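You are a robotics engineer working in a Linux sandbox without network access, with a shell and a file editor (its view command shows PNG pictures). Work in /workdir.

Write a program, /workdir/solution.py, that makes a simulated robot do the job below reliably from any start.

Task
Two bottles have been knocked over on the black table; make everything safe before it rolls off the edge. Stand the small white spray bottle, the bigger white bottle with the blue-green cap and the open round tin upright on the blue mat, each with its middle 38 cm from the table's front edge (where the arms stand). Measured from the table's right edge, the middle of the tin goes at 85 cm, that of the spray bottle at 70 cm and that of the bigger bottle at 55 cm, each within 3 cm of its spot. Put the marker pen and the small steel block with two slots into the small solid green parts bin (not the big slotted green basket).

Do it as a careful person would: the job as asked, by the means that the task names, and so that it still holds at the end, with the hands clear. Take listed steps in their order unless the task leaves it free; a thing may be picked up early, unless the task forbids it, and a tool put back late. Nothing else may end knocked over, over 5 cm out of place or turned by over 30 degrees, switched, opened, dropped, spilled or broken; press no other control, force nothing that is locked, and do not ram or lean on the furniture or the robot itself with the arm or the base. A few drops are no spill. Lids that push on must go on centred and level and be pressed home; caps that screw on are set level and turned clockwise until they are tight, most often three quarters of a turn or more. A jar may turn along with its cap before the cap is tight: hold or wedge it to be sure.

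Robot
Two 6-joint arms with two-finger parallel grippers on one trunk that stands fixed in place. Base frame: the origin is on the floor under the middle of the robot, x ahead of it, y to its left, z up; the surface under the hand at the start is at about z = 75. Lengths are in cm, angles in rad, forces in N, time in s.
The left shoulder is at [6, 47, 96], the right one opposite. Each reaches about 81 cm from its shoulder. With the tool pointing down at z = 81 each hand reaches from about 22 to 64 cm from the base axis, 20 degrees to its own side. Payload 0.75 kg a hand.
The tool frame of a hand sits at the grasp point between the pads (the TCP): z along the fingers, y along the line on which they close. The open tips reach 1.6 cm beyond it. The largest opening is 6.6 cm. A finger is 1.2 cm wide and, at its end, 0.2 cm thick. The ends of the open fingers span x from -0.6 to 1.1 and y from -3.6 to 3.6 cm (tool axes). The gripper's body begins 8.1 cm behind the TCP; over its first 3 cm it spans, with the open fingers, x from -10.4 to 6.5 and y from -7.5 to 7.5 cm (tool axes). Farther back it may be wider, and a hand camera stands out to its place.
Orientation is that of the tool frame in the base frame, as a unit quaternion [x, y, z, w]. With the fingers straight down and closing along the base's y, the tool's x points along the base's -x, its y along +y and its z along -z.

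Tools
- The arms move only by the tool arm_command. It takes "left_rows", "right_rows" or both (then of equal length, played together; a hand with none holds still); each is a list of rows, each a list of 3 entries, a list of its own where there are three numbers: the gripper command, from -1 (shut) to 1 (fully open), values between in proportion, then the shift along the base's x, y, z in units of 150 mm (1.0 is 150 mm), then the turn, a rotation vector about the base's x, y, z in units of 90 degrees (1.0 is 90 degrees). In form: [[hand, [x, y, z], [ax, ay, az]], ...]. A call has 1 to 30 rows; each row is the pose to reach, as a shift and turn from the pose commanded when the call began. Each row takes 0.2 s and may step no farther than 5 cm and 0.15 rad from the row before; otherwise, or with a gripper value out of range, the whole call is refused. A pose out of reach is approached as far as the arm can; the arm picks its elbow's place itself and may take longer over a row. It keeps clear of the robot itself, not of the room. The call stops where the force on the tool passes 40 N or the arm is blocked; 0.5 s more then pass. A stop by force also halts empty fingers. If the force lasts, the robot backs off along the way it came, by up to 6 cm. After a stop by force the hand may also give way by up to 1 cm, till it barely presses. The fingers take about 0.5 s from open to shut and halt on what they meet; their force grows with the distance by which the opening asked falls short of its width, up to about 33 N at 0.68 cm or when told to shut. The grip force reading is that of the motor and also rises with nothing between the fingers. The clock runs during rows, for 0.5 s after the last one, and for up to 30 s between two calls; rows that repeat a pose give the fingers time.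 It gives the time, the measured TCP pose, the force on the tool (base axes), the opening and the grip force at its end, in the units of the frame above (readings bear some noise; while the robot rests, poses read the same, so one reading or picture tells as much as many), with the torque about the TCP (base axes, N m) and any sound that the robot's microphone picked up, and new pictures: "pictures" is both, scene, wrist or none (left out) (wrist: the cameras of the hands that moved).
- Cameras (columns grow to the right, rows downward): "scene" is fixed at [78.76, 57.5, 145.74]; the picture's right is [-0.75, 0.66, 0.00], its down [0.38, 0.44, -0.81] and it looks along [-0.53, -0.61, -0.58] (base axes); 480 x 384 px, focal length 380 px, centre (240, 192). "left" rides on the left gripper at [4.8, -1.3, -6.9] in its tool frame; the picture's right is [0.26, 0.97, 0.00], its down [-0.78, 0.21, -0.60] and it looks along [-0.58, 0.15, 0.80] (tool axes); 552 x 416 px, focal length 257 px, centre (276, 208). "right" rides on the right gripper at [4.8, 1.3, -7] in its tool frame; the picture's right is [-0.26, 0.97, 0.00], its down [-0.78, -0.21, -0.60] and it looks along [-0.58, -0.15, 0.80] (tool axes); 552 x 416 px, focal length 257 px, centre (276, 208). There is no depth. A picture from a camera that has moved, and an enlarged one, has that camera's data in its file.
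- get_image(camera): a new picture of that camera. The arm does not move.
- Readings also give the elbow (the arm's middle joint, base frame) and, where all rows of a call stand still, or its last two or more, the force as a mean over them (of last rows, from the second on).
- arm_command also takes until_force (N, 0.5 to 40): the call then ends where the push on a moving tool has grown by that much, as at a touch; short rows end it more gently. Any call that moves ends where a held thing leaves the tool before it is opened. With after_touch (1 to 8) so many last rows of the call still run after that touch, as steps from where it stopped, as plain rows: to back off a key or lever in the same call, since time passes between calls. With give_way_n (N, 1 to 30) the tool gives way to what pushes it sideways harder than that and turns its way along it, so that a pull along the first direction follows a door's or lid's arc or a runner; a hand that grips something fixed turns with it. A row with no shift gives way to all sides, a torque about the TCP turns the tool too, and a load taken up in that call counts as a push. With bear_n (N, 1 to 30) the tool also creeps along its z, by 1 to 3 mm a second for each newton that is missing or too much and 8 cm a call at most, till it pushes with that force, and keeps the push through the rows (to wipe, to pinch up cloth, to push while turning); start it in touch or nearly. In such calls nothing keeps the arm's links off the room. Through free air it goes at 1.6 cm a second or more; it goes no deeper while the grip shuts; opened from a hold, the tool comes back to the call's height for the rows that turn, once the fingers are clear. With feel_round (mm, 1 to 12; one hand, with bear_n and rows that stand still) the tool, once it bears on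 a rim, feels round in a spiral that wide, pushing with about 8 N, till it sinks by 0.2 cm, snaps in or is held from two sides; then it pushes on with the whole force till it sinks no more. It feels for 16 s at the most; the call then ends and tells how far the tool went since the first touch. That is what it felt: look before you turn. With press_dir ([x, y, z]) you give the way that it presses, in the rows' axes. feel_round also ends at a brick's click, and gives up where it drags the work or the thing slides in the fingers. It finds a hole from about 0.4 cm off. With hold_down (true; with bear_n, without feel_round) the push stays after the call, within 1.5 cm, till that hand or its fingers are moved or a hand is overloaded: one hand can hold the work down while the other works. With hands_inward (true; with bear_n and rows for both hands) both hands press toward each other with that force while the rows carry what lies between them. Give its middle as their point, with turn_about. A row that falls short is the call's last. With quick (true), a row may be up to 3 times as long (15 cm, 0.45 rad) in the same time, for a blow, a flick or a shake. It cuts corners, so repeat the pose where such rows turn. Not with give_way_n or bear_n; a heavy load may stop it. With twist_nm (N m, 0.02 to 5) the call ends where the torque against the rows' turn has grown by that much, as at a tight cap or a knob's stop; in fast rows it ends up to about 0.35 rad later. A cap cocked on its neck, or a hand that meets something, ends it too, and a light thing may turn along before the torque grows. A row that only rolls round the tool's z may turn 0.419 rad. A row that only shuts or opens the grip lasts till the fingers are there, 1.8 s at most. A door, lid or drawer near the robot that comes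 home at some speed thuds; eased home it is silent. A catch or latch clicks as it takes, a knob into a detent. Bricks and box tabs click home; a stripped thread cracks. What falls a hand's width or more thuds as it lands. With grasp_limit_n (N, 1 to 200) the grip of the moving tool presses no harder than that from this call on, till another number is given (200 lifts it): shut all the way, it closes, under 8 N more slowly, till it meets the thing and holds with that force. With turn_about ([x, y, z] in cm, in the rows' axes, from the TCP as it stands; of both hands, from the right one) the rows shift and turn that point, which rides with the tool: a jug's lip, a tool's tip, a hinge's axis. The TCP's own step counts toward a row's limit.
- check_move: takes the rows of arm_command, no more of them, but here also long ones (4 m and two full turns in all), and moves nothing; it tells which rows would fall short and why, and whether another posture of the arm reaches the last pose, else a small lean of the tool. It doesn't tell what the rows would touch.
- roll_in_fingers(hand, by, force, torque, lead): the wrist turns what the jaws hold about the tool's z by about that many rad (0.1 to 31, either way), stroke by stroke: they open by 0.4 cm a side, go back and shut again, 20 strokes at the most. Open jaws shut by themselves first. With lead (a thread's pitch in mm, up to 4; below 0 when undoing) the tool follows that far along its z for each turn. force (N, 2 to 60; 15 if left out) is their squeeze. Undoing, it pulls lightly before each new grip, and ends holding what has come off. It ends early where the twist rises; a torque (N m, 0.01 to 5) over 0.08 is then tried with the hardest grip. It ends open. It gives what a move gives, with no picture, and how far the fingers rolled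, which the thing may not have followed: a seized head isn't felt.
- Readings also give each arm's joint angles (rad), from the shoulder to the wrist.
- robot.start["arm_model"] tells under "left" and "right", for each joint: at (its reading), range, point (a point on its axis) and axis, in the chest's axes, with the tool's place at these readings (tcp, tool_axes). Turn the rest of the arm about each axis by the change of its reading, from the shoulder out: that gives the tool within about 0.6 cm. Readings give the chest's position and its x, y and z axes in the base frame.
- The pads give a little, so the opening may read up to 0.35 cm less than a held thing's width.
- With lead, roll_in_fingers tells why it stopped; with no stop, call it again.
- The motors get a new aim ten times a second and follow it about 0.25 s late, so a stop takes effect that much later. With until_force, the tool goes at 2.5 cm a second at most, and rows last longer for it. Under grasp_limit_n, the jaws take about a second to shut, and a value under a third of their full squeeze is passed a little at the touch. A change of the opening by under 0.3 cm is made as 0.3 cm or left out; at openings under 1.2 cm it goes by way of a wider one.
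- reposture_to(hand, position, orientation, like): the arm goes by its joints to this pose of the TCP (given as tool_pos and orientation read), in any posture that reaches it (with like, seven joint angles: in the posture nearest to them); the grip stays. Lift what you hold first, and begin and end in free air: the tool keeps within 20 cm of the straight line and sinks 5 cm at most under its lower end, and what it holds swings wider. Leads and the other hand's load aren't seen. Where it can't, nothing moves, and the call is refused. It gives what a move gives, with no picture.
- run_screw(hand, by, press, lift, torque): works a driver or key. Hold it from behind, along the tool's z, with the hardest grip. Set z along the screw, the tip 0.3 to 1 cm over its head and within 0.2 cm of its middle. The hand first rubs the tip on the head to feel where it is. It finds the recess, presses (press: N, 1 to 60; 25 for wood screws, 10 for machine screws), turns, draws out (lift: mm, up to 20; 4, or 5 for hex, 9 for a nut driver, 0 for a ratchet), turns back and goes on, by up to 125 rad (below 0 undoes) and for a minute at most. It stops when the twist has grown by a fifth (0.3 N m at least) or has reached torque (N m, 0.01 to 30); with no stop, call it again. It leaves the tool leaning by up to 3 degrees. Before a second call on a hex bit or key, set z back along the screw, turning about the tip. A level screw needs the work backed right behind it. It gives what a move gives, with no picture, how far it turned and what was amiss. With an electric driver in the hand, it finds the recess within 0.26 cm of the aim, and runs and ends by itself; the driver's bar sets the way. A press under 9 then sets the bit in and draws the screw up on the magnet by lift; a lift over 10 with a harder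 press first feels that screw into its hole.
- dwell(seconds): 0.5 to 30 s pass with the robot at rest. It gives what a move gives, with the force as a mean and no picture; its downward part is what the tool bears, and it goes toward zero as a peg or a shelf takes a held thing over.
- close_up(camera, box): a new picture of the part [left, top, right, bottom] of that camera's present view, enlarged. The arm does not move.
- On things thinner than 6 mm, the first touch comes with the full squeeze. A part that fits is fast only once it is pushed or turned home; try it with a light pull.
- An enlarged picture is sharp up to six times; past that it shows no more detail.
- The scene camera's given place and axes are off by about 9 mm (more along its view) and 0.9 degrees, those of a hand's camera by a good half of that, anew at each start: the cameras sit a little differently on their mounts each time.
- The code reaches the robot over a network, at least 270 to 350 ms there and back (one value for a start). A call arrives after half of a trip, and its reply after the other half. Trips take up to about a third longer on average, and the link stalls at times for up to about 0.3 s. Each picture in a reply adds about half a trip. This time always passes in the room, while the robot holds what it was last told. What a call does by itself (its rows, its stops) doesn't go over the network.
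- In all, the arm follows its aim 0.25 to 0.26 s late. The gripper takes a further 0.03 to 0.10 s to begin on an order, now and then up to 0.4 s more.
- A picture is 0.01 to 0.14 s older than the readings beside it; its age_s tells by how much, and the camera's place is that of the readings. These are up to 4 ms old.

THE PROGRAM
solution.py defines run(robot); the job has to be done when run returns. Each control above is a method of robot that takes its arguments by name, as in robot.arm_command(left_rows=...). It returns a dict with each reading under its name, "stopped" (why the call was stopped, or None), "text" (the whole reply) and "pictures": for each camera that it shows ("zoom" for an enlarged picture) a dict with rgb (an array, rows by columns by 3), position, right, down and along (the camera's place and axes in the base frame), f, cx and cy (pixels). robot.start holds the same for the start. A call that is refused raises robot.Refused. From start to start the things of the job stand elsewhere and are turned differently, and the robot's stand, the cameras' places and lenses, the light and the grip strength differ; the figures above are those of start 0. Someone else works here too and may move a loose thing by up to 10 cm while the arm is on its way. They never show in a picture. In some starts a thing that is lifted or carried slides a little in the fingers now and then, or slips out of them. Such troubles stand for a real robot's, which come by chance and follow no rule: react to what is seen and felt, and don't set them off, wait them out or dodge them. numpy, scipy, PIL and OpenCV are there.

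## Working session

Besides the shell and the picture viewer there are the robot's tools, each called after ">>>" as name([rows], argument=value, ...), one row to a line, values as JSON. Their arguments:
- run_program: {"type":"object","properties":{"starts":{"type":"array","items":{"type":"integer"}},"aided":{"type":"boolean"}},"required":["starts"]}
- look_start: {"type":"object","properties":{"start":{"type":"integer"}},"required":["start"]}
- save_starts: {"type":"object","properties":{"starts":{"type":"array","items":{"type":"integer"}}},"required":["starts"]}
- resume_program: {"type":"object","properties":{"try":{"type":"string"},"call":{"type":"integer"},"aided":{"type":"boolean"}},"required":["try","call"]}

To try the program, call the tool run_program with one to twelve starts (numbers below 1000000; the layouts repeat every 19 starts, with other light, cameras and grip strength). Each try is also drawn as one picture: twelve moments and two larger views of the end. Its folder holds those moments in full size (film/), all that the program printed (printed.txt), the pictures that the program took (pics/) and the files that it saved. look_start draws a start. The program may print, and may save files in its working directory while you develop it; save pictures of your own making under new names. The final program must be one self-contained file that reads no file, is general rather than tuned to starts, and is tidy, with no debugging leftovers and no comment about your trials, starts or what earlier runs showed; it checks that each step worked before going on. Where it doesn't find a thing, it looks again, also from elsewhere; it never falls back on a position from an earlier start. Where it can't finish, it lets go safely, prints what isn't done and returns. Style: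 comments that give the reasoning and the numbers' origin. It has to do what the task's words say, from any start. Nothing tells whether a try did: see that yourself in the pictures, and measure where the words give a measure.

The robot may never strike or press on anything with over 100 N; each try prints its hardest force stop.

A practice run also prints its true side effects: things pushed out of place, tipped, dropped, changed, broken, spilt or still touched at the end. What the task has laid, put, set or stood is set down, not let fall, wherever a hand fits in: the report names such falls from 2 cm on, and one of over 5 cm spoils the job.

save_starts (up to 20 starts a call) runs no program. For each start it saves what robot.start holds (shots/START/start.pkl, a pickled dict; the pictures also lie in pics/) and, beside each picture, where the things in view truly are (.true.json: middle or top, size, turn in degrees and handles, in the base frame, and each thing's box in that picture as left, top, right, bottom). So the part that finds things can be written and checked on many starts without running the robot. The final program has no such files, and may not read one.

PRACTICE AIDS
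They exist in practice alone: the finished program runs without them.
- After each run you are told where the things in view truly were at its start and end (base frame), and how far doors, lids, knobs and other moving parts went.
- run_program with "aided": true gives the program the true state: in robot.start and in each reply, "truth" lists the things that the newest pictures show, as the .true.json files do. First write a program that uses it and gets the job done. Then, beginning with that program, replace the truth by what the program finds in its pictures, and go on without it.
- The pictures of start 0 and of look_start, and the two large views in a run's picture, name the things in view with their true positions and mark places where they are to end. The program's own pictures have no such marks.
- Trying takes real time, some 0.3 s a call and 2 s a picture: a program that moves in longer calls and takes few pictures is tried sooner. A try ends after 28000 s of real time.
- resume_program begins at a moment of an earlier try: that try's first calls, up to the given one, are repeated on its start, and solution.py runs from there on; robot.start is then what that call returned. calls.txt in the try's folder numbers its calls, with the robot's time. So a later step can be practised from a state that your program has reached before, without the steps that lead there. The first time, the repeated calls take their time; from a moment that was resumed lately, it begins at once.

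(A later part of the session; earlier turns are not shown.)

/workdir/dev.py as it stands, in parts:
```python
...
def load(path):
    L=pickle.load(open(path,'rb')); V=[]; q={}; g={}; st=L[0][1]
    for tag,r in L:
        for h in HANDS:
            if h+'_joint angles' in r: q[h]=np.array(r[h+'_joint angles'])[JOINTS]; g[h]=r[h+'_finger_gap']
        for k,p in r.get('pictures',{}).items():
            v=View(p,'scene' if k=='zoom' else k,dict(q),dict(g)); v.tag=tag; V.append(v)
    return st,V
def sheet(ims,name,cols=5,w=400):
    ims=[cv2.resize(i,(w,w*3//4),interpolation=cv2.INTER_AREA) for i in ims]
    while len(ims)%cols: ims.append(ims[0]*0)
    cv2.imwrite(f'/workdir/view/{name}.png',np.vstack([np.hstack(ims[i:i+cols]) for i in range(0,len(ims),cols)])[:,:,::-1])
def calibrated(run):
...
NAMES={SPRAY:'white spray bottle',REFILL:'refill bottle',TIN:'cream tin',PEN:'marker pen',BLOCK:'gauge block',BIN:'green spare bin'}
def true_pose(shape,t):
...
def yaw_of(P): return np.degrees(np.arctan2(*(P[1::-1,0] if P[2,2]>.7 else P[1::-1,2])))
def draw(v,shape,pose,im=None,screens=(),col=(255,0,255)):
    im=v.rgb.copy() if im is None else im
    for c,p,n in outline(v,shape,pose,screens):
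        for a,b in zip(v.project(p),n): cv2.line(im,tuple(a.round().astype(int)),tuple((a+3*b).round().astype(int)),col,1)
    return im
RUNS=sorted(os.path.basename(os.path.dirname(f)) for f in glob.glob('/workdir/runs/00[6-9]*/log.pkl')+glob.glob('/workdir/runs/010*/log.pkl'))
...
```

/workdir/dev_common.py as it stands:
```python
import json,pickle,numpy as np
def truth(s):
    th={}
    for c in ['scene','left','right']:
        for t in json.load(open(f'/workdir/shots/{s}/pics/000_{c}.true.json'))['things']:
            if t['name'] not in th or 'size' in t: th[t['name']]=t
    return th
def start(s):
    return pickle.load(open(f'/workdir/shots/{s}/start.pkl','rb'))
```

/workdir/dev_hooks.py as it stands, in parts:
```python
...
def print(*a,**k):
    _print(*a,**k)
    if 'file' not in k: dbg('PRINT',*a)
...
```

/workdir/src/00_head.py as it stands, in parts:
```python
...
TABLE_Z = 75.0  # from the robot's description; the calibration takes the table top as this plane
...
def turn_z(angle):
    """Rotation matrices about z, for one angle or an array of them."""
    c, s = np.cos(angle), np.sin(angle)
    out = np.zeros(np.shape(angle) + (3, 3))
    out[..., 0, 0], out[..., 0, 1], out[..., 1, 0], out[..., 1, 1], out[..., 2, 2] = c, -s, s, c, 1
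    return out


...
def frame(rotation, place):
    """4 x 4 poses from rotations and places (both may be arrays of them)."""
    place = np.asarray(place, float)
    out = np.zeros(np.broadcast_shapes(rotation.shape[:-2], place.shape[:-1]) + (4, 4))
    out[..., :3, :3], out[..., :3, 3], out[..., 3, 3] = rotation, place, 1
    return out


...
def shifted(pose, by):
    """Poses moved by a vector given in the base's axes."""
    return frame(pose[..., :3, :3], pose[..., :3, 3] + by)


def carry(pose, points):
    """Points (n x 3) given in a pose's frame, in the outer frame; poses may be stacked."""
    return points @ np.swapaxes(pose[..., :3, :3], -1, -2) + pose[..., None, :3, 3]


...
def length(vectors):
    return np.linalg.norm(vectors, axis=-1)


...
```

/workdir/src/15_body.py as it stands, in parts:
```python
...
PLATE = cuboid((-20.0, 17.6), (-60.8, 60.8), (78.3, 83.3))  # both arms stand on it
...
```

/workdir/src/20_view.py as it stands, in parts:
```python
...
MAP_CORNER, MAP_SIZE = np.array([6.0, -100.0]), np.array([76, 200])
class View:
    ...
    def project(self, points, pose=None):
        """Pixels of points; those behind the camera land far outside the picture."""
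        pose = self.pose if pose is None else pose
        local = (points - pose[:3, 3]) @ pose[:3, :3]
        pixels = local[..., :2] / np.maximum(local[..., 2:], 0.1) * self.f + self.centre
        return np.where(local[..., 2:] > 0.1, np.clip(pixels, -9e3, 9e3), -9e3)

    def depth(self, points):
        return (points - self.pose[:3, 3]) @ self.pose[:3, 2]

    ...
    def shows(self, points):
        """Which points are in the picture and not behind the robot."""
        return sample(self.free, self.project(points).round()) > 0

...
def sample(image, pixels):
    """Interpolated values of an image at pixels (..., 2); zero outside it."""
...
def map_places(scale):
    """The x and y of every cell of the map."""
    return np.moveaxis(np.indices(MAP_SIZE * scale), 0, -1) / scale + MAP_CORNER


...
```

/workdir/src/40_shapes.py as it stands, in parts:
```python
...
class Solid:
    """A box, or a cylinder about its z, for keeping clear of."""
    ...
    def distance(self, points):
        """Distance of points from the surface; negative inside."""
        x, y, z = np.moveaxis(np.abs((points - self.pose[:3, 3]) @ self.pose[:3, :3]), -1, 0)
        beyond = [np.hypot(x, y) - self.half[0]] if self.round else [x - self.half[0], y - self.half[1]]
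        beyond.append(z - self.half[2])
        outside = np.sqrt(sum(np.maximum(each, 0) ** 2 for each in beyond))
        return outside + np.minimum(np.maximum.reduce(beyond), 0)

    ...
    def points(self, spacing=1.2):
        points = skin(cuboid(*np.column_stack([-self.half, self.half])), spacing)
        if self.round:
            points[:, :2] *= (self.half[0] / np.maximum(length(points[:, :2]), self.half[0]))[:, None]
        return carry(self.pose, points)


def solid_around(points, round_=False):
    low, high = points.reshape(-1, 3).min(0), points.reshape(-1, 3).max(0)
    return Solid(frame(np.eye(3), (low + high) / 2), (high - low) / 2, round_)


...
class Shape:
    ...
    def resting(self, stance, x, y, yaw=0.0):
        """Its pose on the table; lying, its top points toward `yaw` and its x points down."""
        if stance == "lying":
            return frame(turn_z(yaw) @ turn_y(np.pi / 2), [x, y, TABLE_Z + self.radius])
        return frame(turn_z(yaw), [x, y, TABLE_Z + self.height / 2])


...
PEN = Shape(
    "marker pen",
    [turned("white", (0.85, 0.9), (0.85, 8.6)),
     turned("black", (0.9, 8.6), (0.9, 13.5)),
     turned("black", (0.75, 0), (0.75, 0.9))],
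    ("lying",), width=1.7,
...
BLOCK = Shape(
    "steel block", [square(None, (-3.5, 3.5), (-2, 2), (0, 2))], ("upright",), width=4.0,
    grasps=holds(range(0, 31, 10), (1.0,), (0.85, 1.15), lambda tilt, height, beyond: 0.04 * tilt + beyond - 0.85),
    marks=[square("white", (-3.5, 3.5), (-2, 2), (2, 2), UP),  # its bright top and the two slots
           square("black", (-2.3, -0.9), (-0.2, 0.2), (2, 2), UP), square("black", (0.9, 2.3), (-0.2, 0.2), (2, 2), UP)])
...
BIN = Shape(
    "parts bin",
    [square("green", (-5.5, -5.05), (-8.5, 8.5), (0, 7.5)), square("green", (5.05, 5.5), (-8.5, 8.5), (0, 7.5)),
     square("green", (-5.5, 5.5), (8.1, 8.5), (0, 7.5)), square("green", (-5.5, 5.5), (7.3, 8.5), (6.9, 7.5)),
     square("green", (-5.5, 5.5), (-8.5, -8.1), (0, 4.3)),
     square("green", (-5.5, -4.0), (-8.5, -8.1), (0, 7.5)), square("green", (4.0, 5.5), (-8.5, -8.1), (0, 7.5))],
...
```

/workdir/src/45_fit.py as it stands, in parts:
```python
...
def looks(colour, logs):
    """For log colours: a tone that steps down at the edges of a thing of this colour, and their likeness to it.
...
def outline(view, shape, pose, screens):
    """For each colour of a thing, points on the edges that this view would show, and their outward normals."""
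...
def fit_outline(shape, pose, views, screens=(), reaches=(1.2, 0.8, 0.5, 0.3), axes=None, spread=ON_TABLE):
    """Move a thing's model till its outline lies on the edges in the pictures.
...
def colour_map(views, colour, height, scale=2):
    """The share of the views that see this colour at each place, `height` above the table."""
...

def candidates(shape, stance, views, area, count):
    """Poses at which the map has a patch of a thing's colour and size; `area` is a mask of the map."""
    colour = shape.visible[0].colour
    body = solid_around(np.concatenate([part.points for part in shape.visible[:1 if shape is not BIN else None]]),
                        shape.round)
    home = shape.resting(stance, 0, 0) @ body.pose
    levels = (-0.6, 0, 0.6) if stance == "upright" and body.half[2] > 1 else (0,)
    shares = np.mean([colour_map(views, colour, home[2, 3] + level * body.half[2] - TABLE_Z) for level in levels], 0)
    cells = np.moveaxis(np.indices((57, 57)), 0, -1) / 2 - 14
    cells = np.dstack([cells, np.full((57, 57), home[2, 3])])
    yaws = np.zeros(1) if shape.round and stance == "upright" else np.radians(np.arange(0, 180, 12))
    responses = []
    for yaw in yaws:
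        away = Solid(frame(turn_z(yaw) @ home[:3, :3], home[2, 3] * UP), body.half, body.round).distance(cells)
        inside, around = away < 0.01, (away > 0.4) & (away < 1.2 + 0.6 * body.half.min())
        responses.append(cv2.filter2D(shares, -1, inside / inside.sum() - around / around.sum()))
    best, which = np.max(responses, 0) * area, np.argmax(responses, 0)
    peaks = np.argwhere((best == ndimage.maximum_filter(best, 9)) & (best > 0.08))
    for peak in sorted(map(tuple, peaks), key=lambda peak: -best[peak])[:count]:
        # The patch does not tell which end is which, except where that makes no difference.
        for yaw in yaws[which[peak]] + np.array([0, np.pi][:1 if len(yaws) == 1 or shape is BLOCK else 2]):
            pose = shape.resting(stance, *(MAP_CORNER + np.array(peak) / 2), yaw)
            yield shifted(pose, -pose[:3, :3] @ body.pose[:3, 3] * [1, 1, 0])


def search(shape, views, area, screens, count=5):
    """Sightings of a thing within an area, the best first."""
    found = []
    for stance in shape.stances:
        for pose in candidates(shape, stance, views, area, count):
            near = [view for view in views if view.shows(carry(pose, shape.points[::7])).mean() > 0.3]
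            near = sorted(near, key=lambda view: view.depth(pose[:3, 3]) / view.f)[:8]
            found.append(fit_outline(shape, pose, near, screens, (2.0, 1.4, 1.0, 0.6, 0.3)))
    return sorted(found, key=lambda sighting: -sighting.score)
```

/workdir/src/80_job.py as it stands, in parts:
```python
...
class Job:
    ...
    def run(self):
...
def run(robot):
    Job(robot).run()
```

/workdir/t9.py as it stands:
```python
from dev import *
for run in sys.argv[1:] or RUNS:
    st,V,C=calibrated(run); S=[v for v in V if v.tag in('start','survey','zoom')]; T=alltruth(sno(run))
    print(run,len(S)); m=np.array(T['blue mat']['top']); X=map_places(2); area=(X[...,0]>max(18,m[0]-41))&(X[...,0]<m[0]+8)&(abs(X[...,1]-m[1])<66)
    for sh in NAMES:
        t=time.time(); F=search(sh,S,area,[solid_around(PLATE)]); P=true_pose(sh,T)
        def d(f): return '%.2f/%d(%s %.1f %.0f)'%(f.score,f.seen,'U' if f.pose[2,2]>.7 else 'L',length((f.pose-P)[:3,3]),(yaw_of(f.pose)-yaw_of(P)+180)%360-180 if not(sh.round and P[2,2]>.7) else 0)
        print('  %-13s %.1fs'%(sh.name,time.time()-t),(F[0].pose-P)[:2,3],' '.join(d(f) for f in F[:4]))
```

```bash
cd /workdir && python - <<'E'
s=open('src/45_fit.py').read()
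a=s.index("def candidates("); b=s.index("def search(")
s=s[:a]+'''def candidates(shape, stance, views, area, count):
    """Poses at which the views agree on a patch of a thing's colour and size; `area` masks the map."""
    parts = shape.parts if shape is BIN else shape.visible[:1]
    body = solid_around(np.concatenate([part.points for part in parts]), shape.round)
    home = shape.resting(stance, 0, 0) @ body.pose
    levels = (-0.8, 0, 0.8) if stance == "upright" and body.half[2] > 1 else (0,)
    shares = np.mean([colour_map(views, parts[0].colour, home[2, 3] - TABLE_Z + level * body.half[2])
                      for level in levels], 0) ** 2
    cells = np.dstack([*(np.indices((57, 57)) / 2 - 14), np.zeros((57, 57))])
    yaws = np.zeros(1) if shape.round and stance == "upright" else np.radians(np.arange(0, 180, 12))
    responses = []
    for yaw in yaws:
        away = Solid(frame(turn_z(yaw) @ home[:3, :3], np.zeros(3)), body.half, body.round).distance(cells)
        inside, around = away < 0.01, (away > 0.4) & (away < 1.2 + 0.4 * body.half.min())
        responses.append(area * cv2.filter2D(shares, -1, inside / inside.sum() - around / around.sum()))
    responses = np.array(responses)
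    peaks = np.argwhere((responses == ndimage.maximum_filter(responses, (5, 9, 9), mode="wrap")) & (responses > 0.03))
    for turn, *cell in peaks[np.argsort(-responses[tuple(peaks.T)])[:count]]:
        # The patch does not tell which end is which; only for some things is that all the same.
        for flip in (0,) if len(yaws) == 1 or shape is BLOCK else (0, np.pi):
            pose = shape.resting(stance, *(MAP_CORNER + np.array(cell) / 2), yaws[turn] + flip)
            yield shifted(pose, -pose[:3, :3] @ body.pose[:3, 3] * [1, 1, 0])


'''+s[b:]
s=s.replace("count=5):","count=6):")
open('src/45_fit.py','w').write(s)
s=open('t9.py').read()
a=s.index("    print(run")
s=s[:a]+'''    m=np.array(T['blue mat']['top']); X=map_places(2); area=(X[...,0]>max(18,m[0]-41))&(X[...,0]<m[0]+8)&(abs(X[...,1]-m[1])<66)
    o=[]; t=time.time()
    for sh in NAMES:
        F=search(sh,S,area,[solid_around(PLATE)]); P=true_pose(sh,T)
        def ok(f): return length((f.pose-P)[:3,3])<1.4 and (f.pose[2,2]>.7)==(P[2,2]>.7) and (sh.round and P[2,2]>.7 or abs((yaw_of(f.pose)-yaw_of(P)+90)%(180 if sh is BLOCK else 360)-90)<6)
        g=[f.score for f in F if ok(f)]+[0]; b=[f.score for f in F if not ok(f)]+[0]
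        o.append('%.2f/%.2f%s'%(max(g),max(b),'!!' if max(g)<max(b) else '  '))
    print(run.ljust(12),*o,'%.1fs'%(time.time()-t))
'''
open('t9.py','w').write(s)
E
python t9.py
```

```text
006_start2   0.88/0.51   0.87/0.36   0.83/0.52   0.65/0.58   0.83/0.43   0.83/0.70   4.2s
006_start6   0.92/0.52   0.90/0.71   0.76/0.51   0.71/0.55   0.89/0.50   0.82/0.76   4.7s
007_start10  0.00/0.72!! 0.84/0.48   0.82/0.54   0.65/0.58   0.81/0.52   0.75/0.69   4.2s
007_start13  0.88/0.39   0.84/0.28   0.80/0.58   0.72/0.60   0.87/0.41   0.78/0.70   4.1s
007_start14  0.91/0.49   0.85/0.35   0.81/0.55   0.66/0.57   0.79/0.53   0.76/0.66   4.7s
007_start18  0.88/0.60   0.82/0.44   0.77/0.53   0.66/0.57   0.81/0.54   0.76/0.70   4.3s
007_start3   0.86/0.59   0.84/0.40   0.80/0.55   0.66/0.61   0.75/0.41   0.78/0.65   4.4s
007_start5   0.91/0.40   0.80/0.40   0.79/0.55   0.82/0.58   0.61/0.41   0.82/0.73   4.5s
008_start4   0.89/0.54   0.83/0.34   0.81/0.54   0.74/0.60   0.87/0.42   0.82/0.77   4.3s
009_start3   0.88/0.64   0.85/0.41   0.80/0.55   0.74/0.60   0.75/0.39   0.78/0.68   4.4s
010_start19  0.91/0.57   0.81/0.36   0.78/0.51   0.66/0.62   0.78/0.47   0.78/0.71   4.4s
010_start20  0.89/0.44   0.85/0.33   0.81/0.56   0.73/0.60   0.81/0.52   0.78/0.74   4.5s
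010_start21  0.85/0.47   0.88/0.38   0.80/0.53   0.63/0.51   0.80/0.44   0.82/0.70   4.7s
010_start23  0.91/0.56   0.75/0.40   0.82/0.56   0.74/0.61   0.85/0.42   0.81/0.76   4.3s
010_start24  0.89/0.44   0.81/0.37   0.77/0.50   0.79/0.59   0.80/0.51   0.76/0.68   4.2s
010_start25  0.89/0.42   0.90/0.64   0.79/0.47   0.63/0.54   0.92/0.48   0.83/0.76   4.4s
010_start28  0.90/0.66   0.86/0.39   0.79/0.54   0.65/0.56   0.79/0.46   0.78/0.69   4.5s
010_start29  0.89/0.72   0.83/0.42   0.85/0.54   0.62/0.57   0.85/0.47   0.74/0.63   4.3s
010_start31  0.87/0.44   0.79/0.34   0.80/0.57   0.63/0.53   0.84/0.34   0.75/0.64   4.6s
010_start32  0.93/0.42   0.78/0.43   0.81/0.57   0.61/0.52   0.87/0.39   0.77/0.65   4.5s
010_start37  0.91/0.60   0.81/0.45   0.80/0.54   0.69/0.60   0.89/0.48   0.78/0.71   4.7s
```

```bash
cd /workdir && python - <<'E'
s=open('src/45_fit.py').read()
a=s.index("def search(")
s=s[:a]+'''def search(shape, views, area, screens):
    """The best sightings of a thing within an area of the map, in falling order."""
    def fitted(pose):
        near = [view for view in views if view.shows(carry(pose, shape.points[::7])).mean() > 0.3]
        near = sorted(near, key=lambda view: view.depth(pose[:3, 3]) / view.f)[:8]
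        return fit_outline(shape, pose, near, screens, (2.0, 1.4, 1.0, 0.6, 0.3))

    found = [fitted(pose) for stance in shape.stances for pose in candidates(shape, stance, views, area, 6)]
    # A fit can catch on the wrong edge, so the best ones are tried again from a little aside.
    for sighting in sorted(found, key=lambda each: -each.score)[:2]:
        found += [fitted(shifted(sighting.pose, 1.5 * way)) for way in turn_z(np.arange(4) * np.pi / 2)[:, 0]]
    return sorted(found, key=lambda each: -each.score)


'''
open('src/45_fit.py','w').write(s)
E
python t9.py 007_start10 010_start29 010_start32
cat > t12.py <<'E'
from dev import *
import collections
SH={s.name:s for s in NAMES}; out=collections.defaultdict(list); rng=np.random.default_rng(0)
for run in [r for r in RUNS if r>'009']:
    st,V,C=calibrated(run); L=[r for t,r in pickle.load(open(f'runs/{run}/log.pkl','rb')) for k in r.get('pictures',{})]
    for v,r in zip(V,L):
        if v.tag not in('pre','near','at','post'): continue
        sh=SH[r['current']]; T={e['name']:e for e in r['truth'] if 'size' in e or 'cap' in e['name'] or 'button' in e['name']}
        B=r['belief'][sh.name][0]
        if v.tag=='post' and sh in(PEN,BLOCK): continue
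        scr=[solid_around(PLATE)]+[s.moved(p) for n,(p,_) in r['belief'].items() if n!=sh.name and p is not None for s in SH[n].solids]
        if v.tag=='post': B=sh.resting('upright',*B[:2,3])
        f=fit_outline(sh,B,[v],scr); e=T.get(NAMES[sh])
        moved=e is None or length(np.array(e['centre'][:2])-B[:2,3])>3
        out[sh.name,v.tag].append('%s%.2f/%d/%.1f'%('M' if moved else '',f.score,f.seen,length((f.pose-B)[:3,3])))
        for k in range(6):
            a=rng.uniform(0,7); g=fit_outline(sh,shifted(B,rng.uniform(6,10)*np.array([np.cos(a),np.sin(a),0])),[v],scr)
            if g.seen>25: out[sh.name,v.tag+'-'].append(g.score)
for k in sorted(out): print(*k,*(out[k] if k[1][-1]!='-' else [np.quantile(out[k],[.5,.9,1])]))
E
python t12.py
```

```text
007_start10  0.88/0.75   0.85/0.48   0.82/0.54   0.67/0.58   0.82/0.52   0.75/0.69   6.7s
010_start29  0.89/0.73   0.86/0.42   0.85/0.54   0.62/0.57   0.85/0.48   0.74/0.66   7.0s
010_start32  0.93/0.42   0.81/0.45   0.81/0.57   0.61/0.52   0.87/0.39   0.78/0.67   6.6s
bigger bottle at 0.53/56/0.2 0.45/59/0.7 0.48/68/0.2 0.46/52/0.4 0.51/63/0.3 0.46/67/0.3 0.83/76/0.5 0.46/65/0.4 0.44/69/0.6 0.47/58/0.4 0.85/41/0.3 0.63/32/0.4
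bigger bottle at- [0.13 0.22 0.38]
bigger bottle near 0.72/80/0.2 0.56/61/0.6 0.54/78/0.1 0.75/75/0.4 0.59/61/0.3 0.53/70/0.4 0.87/86/0.5 0.53/69/0.3 0.50/60/0.5 0.46/54/0.2 0.85/53/0.6 0.71/48/0.5
bigger bottle near- [0.16 0.29 0.45]
bigger bottle post 0.75/65/0.2 0.66/77/0.3 0.72/78/0.2 0.78/64/0.2 0.52/73/0.4 0.45/77/0.4 0.41/87/0.3 0.52/70/0.2 0.62/80/0.4 0.57/76/0.3 0.77/64/0.2 0.67/59/0.3
bigger bottle post- [0.18 0.25 0.32]
bigger bottle pre 0.78/74/0.4 0.79/59/0.5 0.68/82/0.1 0.84/69/0.4 0.64/67/0.3 0.61/68/0.6 0.89/87/0.6 0.66/60/0.3 0.62/57/0.5 0.60/76/0.2 0.87/64/0.7 0.74/55/0.8
bigger bottle pre- [0.18 0.3  0.49]
marker pen at 0.72/57/0.1 0.65/57/0.6 0.68/58/0.0 0.64/56/0.2 0.70/55/0.1 0.70/57/0.5 M0.04/56/0.2 0.80/54/0.4 0.75/57/0.4 0.72/53/0.1 0.75/53/0.7 0.70/57/0.4 0.67/55/0.4 0.64/48/0.6 0.61/55/0.2 0.73/48/0.2 0.73/59/0.6 M0.03/53/0.3 0.66/60/0.5 0.79/50/0.5
marker pen at- [0.18 0.35 0.83]
marker pen near 0.72/64/0.1 0.61/61/0.6 0.74/61/0.0 0.61/58/0.2 0.69/58/0.1 0.69/61/0.5 M0.07/55/0.8 0.82/58/0.4 0.72/62/0.4 0.72/57/0.2 0.73/57/0.7 0.74/61/0.3 0.67/58/0.3 0.63/51/0.5 0.66/61/0.2 0.77/48/0.2 0.72/63/0.6 M0.02/56/0.1 0.68/65/0.5 0.79/53/0.5
marker pen near- [0.12 0.29 0.52]
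marker pen pre 0.70/72/0.1 0.69/64/0.5 0.72/65/0.1 0.62/63/0.2 0.69/62/0.1 0.66/66/0.5 0.76/62/0.2 0.80/62/0.3 0.71/66/0.4 0.73/62/0.2 0.70/62/0.7 0.71/69/0.3 0.68/62/0.3 0.62/55/0.5 0.67/65/0.2 0.75/55/0.3 0.72/70/0.6 0.72/59/0.6 0.68/68/0.5 0.78/55/0.5
marker pen pre- [0.05 0.25 0.56]
spray bottle at 0.85/64/0.4 0.43/36/0.4 0.86/55/0.6 0.44/61/0.0 0.45/42/0.4 0.48/42/0.7 0.41/55/0.1 0.80/27/0.8 0.84/58/0.3 0.84/61/0.5 0.85/58/0.4 0.37/52/0.1 0.40/63/0.6 0.87/59/0.4
spray bottle at- [0.2  0.34 0.56]
spray bottle near 0.86/68/0.3 0.72/54/0.3 0.87/61/0.6 0.56/56/0.0 0.54/48/0.4 0.55/49/0.6 0.51/55/0.1 0.79/38/0.9 0.85/63/0.3 0.83/66/0.4 0.91/62/0.4 0.42/66/0.1 0.56/65/0.8 0.89/61/0.4
spray bottle near- [0.16 0.28 0.59]
spray bottle post 0.40/75/0.3 0.21/71/0.6 0.31/63/0.3 0.47/78/0.2 0.44/66/0.4 0.52/67/0.2 0.44/72/0.2 0.78/47/0.5 0.26/36/0.3 0.47/74/0.1 0.29/61/0.3 0.44/67/0.2 0.55/70/0.7 0.46/65/0.1
spray bottle post- [0.15 0.23 0.37]
spray bottle pre 0.89/75/0.1 0.77/63/0.3 0.86/62/0.5 0.55/69/0.1 0.59/64/0.4 0.57/64/0.7 0.63/63/0.3 0.86/44/0.9 0.88/66/0.2 0.85/70/0.3 0.89/61/0.3 0.43/69/0.3 0.70/69/0.8 0.88/64/0.4
spray bottle pre- [0.14 0.3  0.56]
steel block at 0.87/55/0.1 0.71/57/0.6 0.81/53/0.2 M0.07/51/0.3 0.71/56/0.4 0.83/52/0.3 0.85/52/0.1 0.86/51/0.5 0.81/54/0.1 0.83/54/0.4 0.74/60/0.1 0.80/56/0.1 0.80/54/0.7 0.82/54/0.7 0.87/52/0.6 0.83/55/0.4
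steel block at- [0.09 0.26 0.34]
steel block near 0.88/59/0.1 0.72/60/0.6 0.84/59/0.1 M0.07/58/0.4 0.69/61/0.3 0.87/59/0.3 0.71/58/0.1 0.86/56/0.6 0.79/60/0.1 0.83/58/0.4 0.71/62/0.1 0.80/59/0.2 0.81/58/0.7 0.82/57/0.7 0.88/59/0.7 0.84/60/0.4
steel block near- [0.08 0.18 0.28]
steel block pre 0.80/60/0.1 0.70/63/0.5 0.82/61/0.2 0.70/60/0.2 0.58/63/0.3 0.83/61/0.3 0.62/60/0.1 0.86/59/0.6 0.73/62/0.1 0.78/60/0.4 0.64/63/0.1 0.77/62/0.1 0.84/60/0.7 0.83/60/0.7 0.88/61/0.6 0.85/62/0.4
steel block pre- [0.06 0.12 0.18]
tin at 0.77/80/0.4 0.75/78/0.5 0.72/71/0.1 0.76/77/0.3 0.76/77/0.3 0.70/73/0.1 0.68/54/0.7 0.75/78/0.4 0.73/69/0.1 0.66/73/0.4 0.57/76/0.9 0.72/72/0.4
tin at- [0.22 0.34 0.43]
tin near 0.79/82/0.4 0.78/82/0.5 0.76/78/0.1 0.79/77/0.3 0.79/79/0.3 0.72/76/0.1 0.73/68/0.9 0.78/80/0.4 0.80/77/0.1 0.74/79/0.3 0.64/79/0.9 M0.23/76/0.2 0.77/76/0.4
tin near- [0.18 0.27 0.33]
tin post 0.83/90/0.4 0.80/91/0.1 0.69/91/0.3 0.80/86/0.5 0.80/88/0.4 0.69/86/0.3 0.80/81/0.5 0.79/87/0.3 0.80/90/0.5 0.75/93/0.4 0.80/88/0.3 0.73/83/0.5
tin post- [0.13 0.24 0.36]
tin pre 0.81/90/0.4 0.82/92/0.5 0.79/87/0.1 0.80/82/0.2 0.79/83/0.3 0.76/86/0.1 0.78/76/1.0 0.76/86/0.3 0.83/84/0.2 0.77/92/0.3 0.81/94/1.2 0.79/84/0.3 0.81/83/0.3
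tin pre- [0.15 0.27 0.33]
```

```bash
cd /workdir && cat > t13.py <<'E'
from dev import *
SH={s.name:s for s in NAMES}; R=[]
for run in [r for r in RUNS if r>'009']:
    st,V,C=calibrated(run); L=[r for t,r in pickle.load(open(f'runs/{run}/log.pkl','rb')) for k in r.get('pictures',{})]
    for v,r in zip(V,L):
        if v.tag not in sys.argv[1].split(',') or 'bottle' not in r['current']: continue
        sh=SH[r['current']]; B=r['belief'][sh.name][0]
        if v.tag=='post': B=sh.resting('upright',*B[:2,3])
        f=fit_outline(sh,B,[v],[]); im=draw(v,sh,f.pose); cv2.putText(im,'%s %s %.2f'%(run[4:],v.tag,f.score),(5,400),0,.9,(255,255,0),2); R.append((f.score+(v.tag=='post')*.15,im))
R.sort(key=lambda a:a[0]); sheet([i for _,i in R[:12]],'s',4,480)
E
python t13.py pre,at,post
```

```text
(no output)
```

View /workdir/view/s.png

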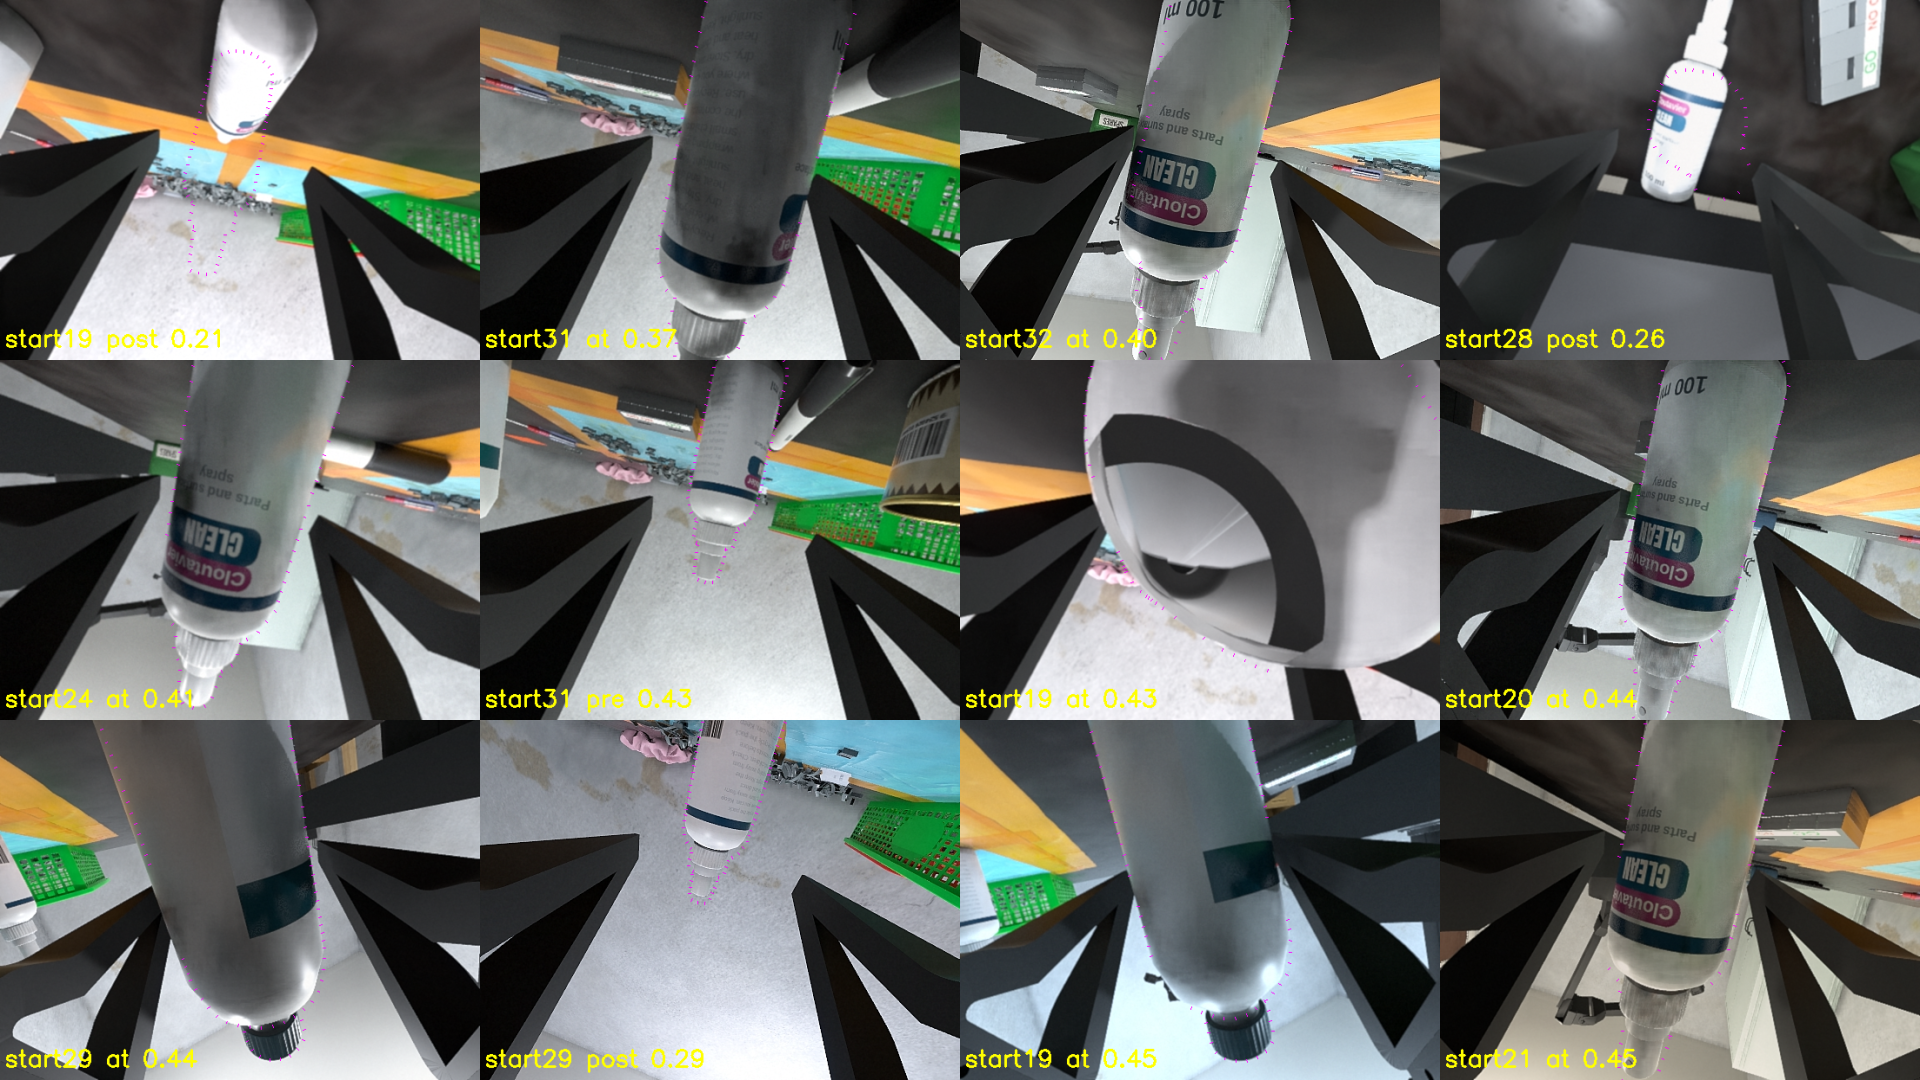

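```bash
cd /workdir && cat > t14.py <<'E'
from dev import *
import collections
SH={s.name:s for s in NAMES}; out=collections.defaultdict(list); rng=np.random.default_rng(0)
def scores(v,sh,P,scr):
    R=[]
    for colour,points,normals in outline(v,sh,P,scr):
        reach=.25; offsets=np.linspace(-reach,reach,11); scale=v.f/v.depth(points); d=(1.2+.02*scale)[:,None,None]
        mid=v.project(points)[:,None]+(offsets*scale[:,None])[...,None]*normals[:,None]
        n=normals[:,None]*d; t=n[...,::-1]*[1,-1]
        S=lambda p: sample(v.logs,p)
        a,b=S(mid-n),S(mid+n); c=length(a-b); ct=length(S(mid-t)-S(mid+t)); ct2=length(S(mid-2*t)-S(mid+2*t))
        tone,like=looks(colour,np.array([a,b])); st=np.maximum(tone[0]-tone[1],0); sg=np.minimum(2*like[0],1)*st**2/(st**2+.09)
        f=lambda x,k:np.maximum(x,0)**2/(np.maximum(x,0)**2+k*k)
        R.append(np.array([.6*sg+.4*f(c,.3),f(c,.15),f(c-2*ct,.15),f(c-2*ct,.08),f(c-3*ct,.1),f(c-1.5*ct2,.1),.35*sg+.65*f(c-2*ct,.12)]).max(2).T)
    R=np.concatenate(R+[np.zeros((0,7))]); return R.sum(0)/(len(R)+4),len(R)
for run in [r for r in RUNS if r>'009']:
    st,V,C=calibrated(run); L=[r for t,r in pickle.load(open(f'runs/{run}/log.pkl','rb')) for k in r.get('pictures',{})]
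    for v,r in zip(V,L):
        if v.tag not in('pre','near','at','post'): continue
        sh=SH[r['current']]; T={e['name']:e for e in r['truth'] if 'size' in e}
        B=r['belief'][sh.name][0]
        if v.tag=='post' and sh in(PEN,BLOCK): continue
        scr=[solid_around(PLATE)]+[s.moved(p) for n,(p,_) in r['belief'].items() if n!=sh.name and p is not None for s in SH[n].solids]
        f=fit_outline(sh,B,[v],scr); e=T.get(NAMES[sh])
        moved=e is None or length(np.array(e['centre'][:2])-B[:2,3])>3
        key='bottle' if 'bottle' in sh.name else sh.name
        out[key,'-' if moved else '+'].append(scores(v,sh,f.pose,scr)[0])
        for k in range(6):
            a=rng.uniform(0,7); g=fit_outline(sh,shifted(B,rng.uniform(6,10)*np.array([np.cos(a),np.sin(a),0])),[v],scr)
            if g.seen>35: out[key,'-'].append(scores(v,sh,g.pose,scr)[0])
for k in sorted(out):
    for q in ([0,.05,.5] if k[1]=='+' else [.5,.95,.99]): print(k[0].ljust(12),k[1],'%.2f'%q,np.quantile(out[k],q,axis=0))
E
python t14.py
```

```text
bottle       + 0.00 [0.26 0.51 0.37 0.51 0.41 0.41 0.34]
bottle       + 0.05 [0.41 0.68 0.51 0.6  0.54 0.55 0.49]
bottle       + 0.50 [0.61 0.87 0.78 0.85 0.8  0.8  0.68]
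bottle       - 0.50 [0.17 0.41 0.2  0.27 0.2  0.22 0.18]
bottle       - 0.95 [0.32 0.61 0.47 0.53 0.48 0.47 0.38]
bottle       - 0.99 [0.47 0.71 0.58 0.65 0.58 0.58 0.52]
marker pen   + 0.00 [0.62 0.86 0.82 0.87 0.83 0.82 0.73]
marker pen   + 0.05 [0.63 0.88 0.83 0.88 0.84 0.84 0.74]
marker pen   + 0.50 [0.72 0.91 0.87 0.91 0.89 0.89 0.79]
marker pen   - 0.50 [0.1  0.29 0.11 0.2  0.13 0.14 0.1 ]
marker pen   - 0.95 [0.32 0.59 0.47 0.54 0.47 0.47 0.37]
marker pen   - 0.99 [0.41 0.66 0.52 0.59 0.54 0.55 0.45]
steel block  + 0.00 [0.58 0.72 0.68 0.73 0.7  0.71 0.65]
steel block  + 0.05 [0.66 0.8  0.77 0.83 0.79 0.8  0.73]
steel block  + 0.50 [0.82 0.92 0.9  0.92 0.91 0.92 0.86]
steel block  - 0.50 [0.07 0.27 0.1  0.18 0.11 0.11 0.09]
steel block  - 0.95 [0.19 0.42 0.28 0.35 0.27 0.28 0.23]
steel block  - 0.99 [0.27 0.49 0.35 0.42 0.35 0.37 0.3 ]
tin          + 0.00 [0.6  0.84 0.76 0.8  0.75 0.76 0.65]
tin          + 0.05 [0.67 0.92 0.89 0.92 0.88 0.9  0.77]
tin          + 0.50 [0.78 0.95 0.94 0.95 0.94 0.94 0.85]
tin          - 0.50 [0.17 0.41 0.17 0.25 0.16 0.18 0.15]
tin          - 0.95 [0.31 0.64 0.39 0.47 0.36 0.37 0.32]
tin          - 0.99 [0.34 0.7  0.42 0.51 0.41 0.41 0.36]
```

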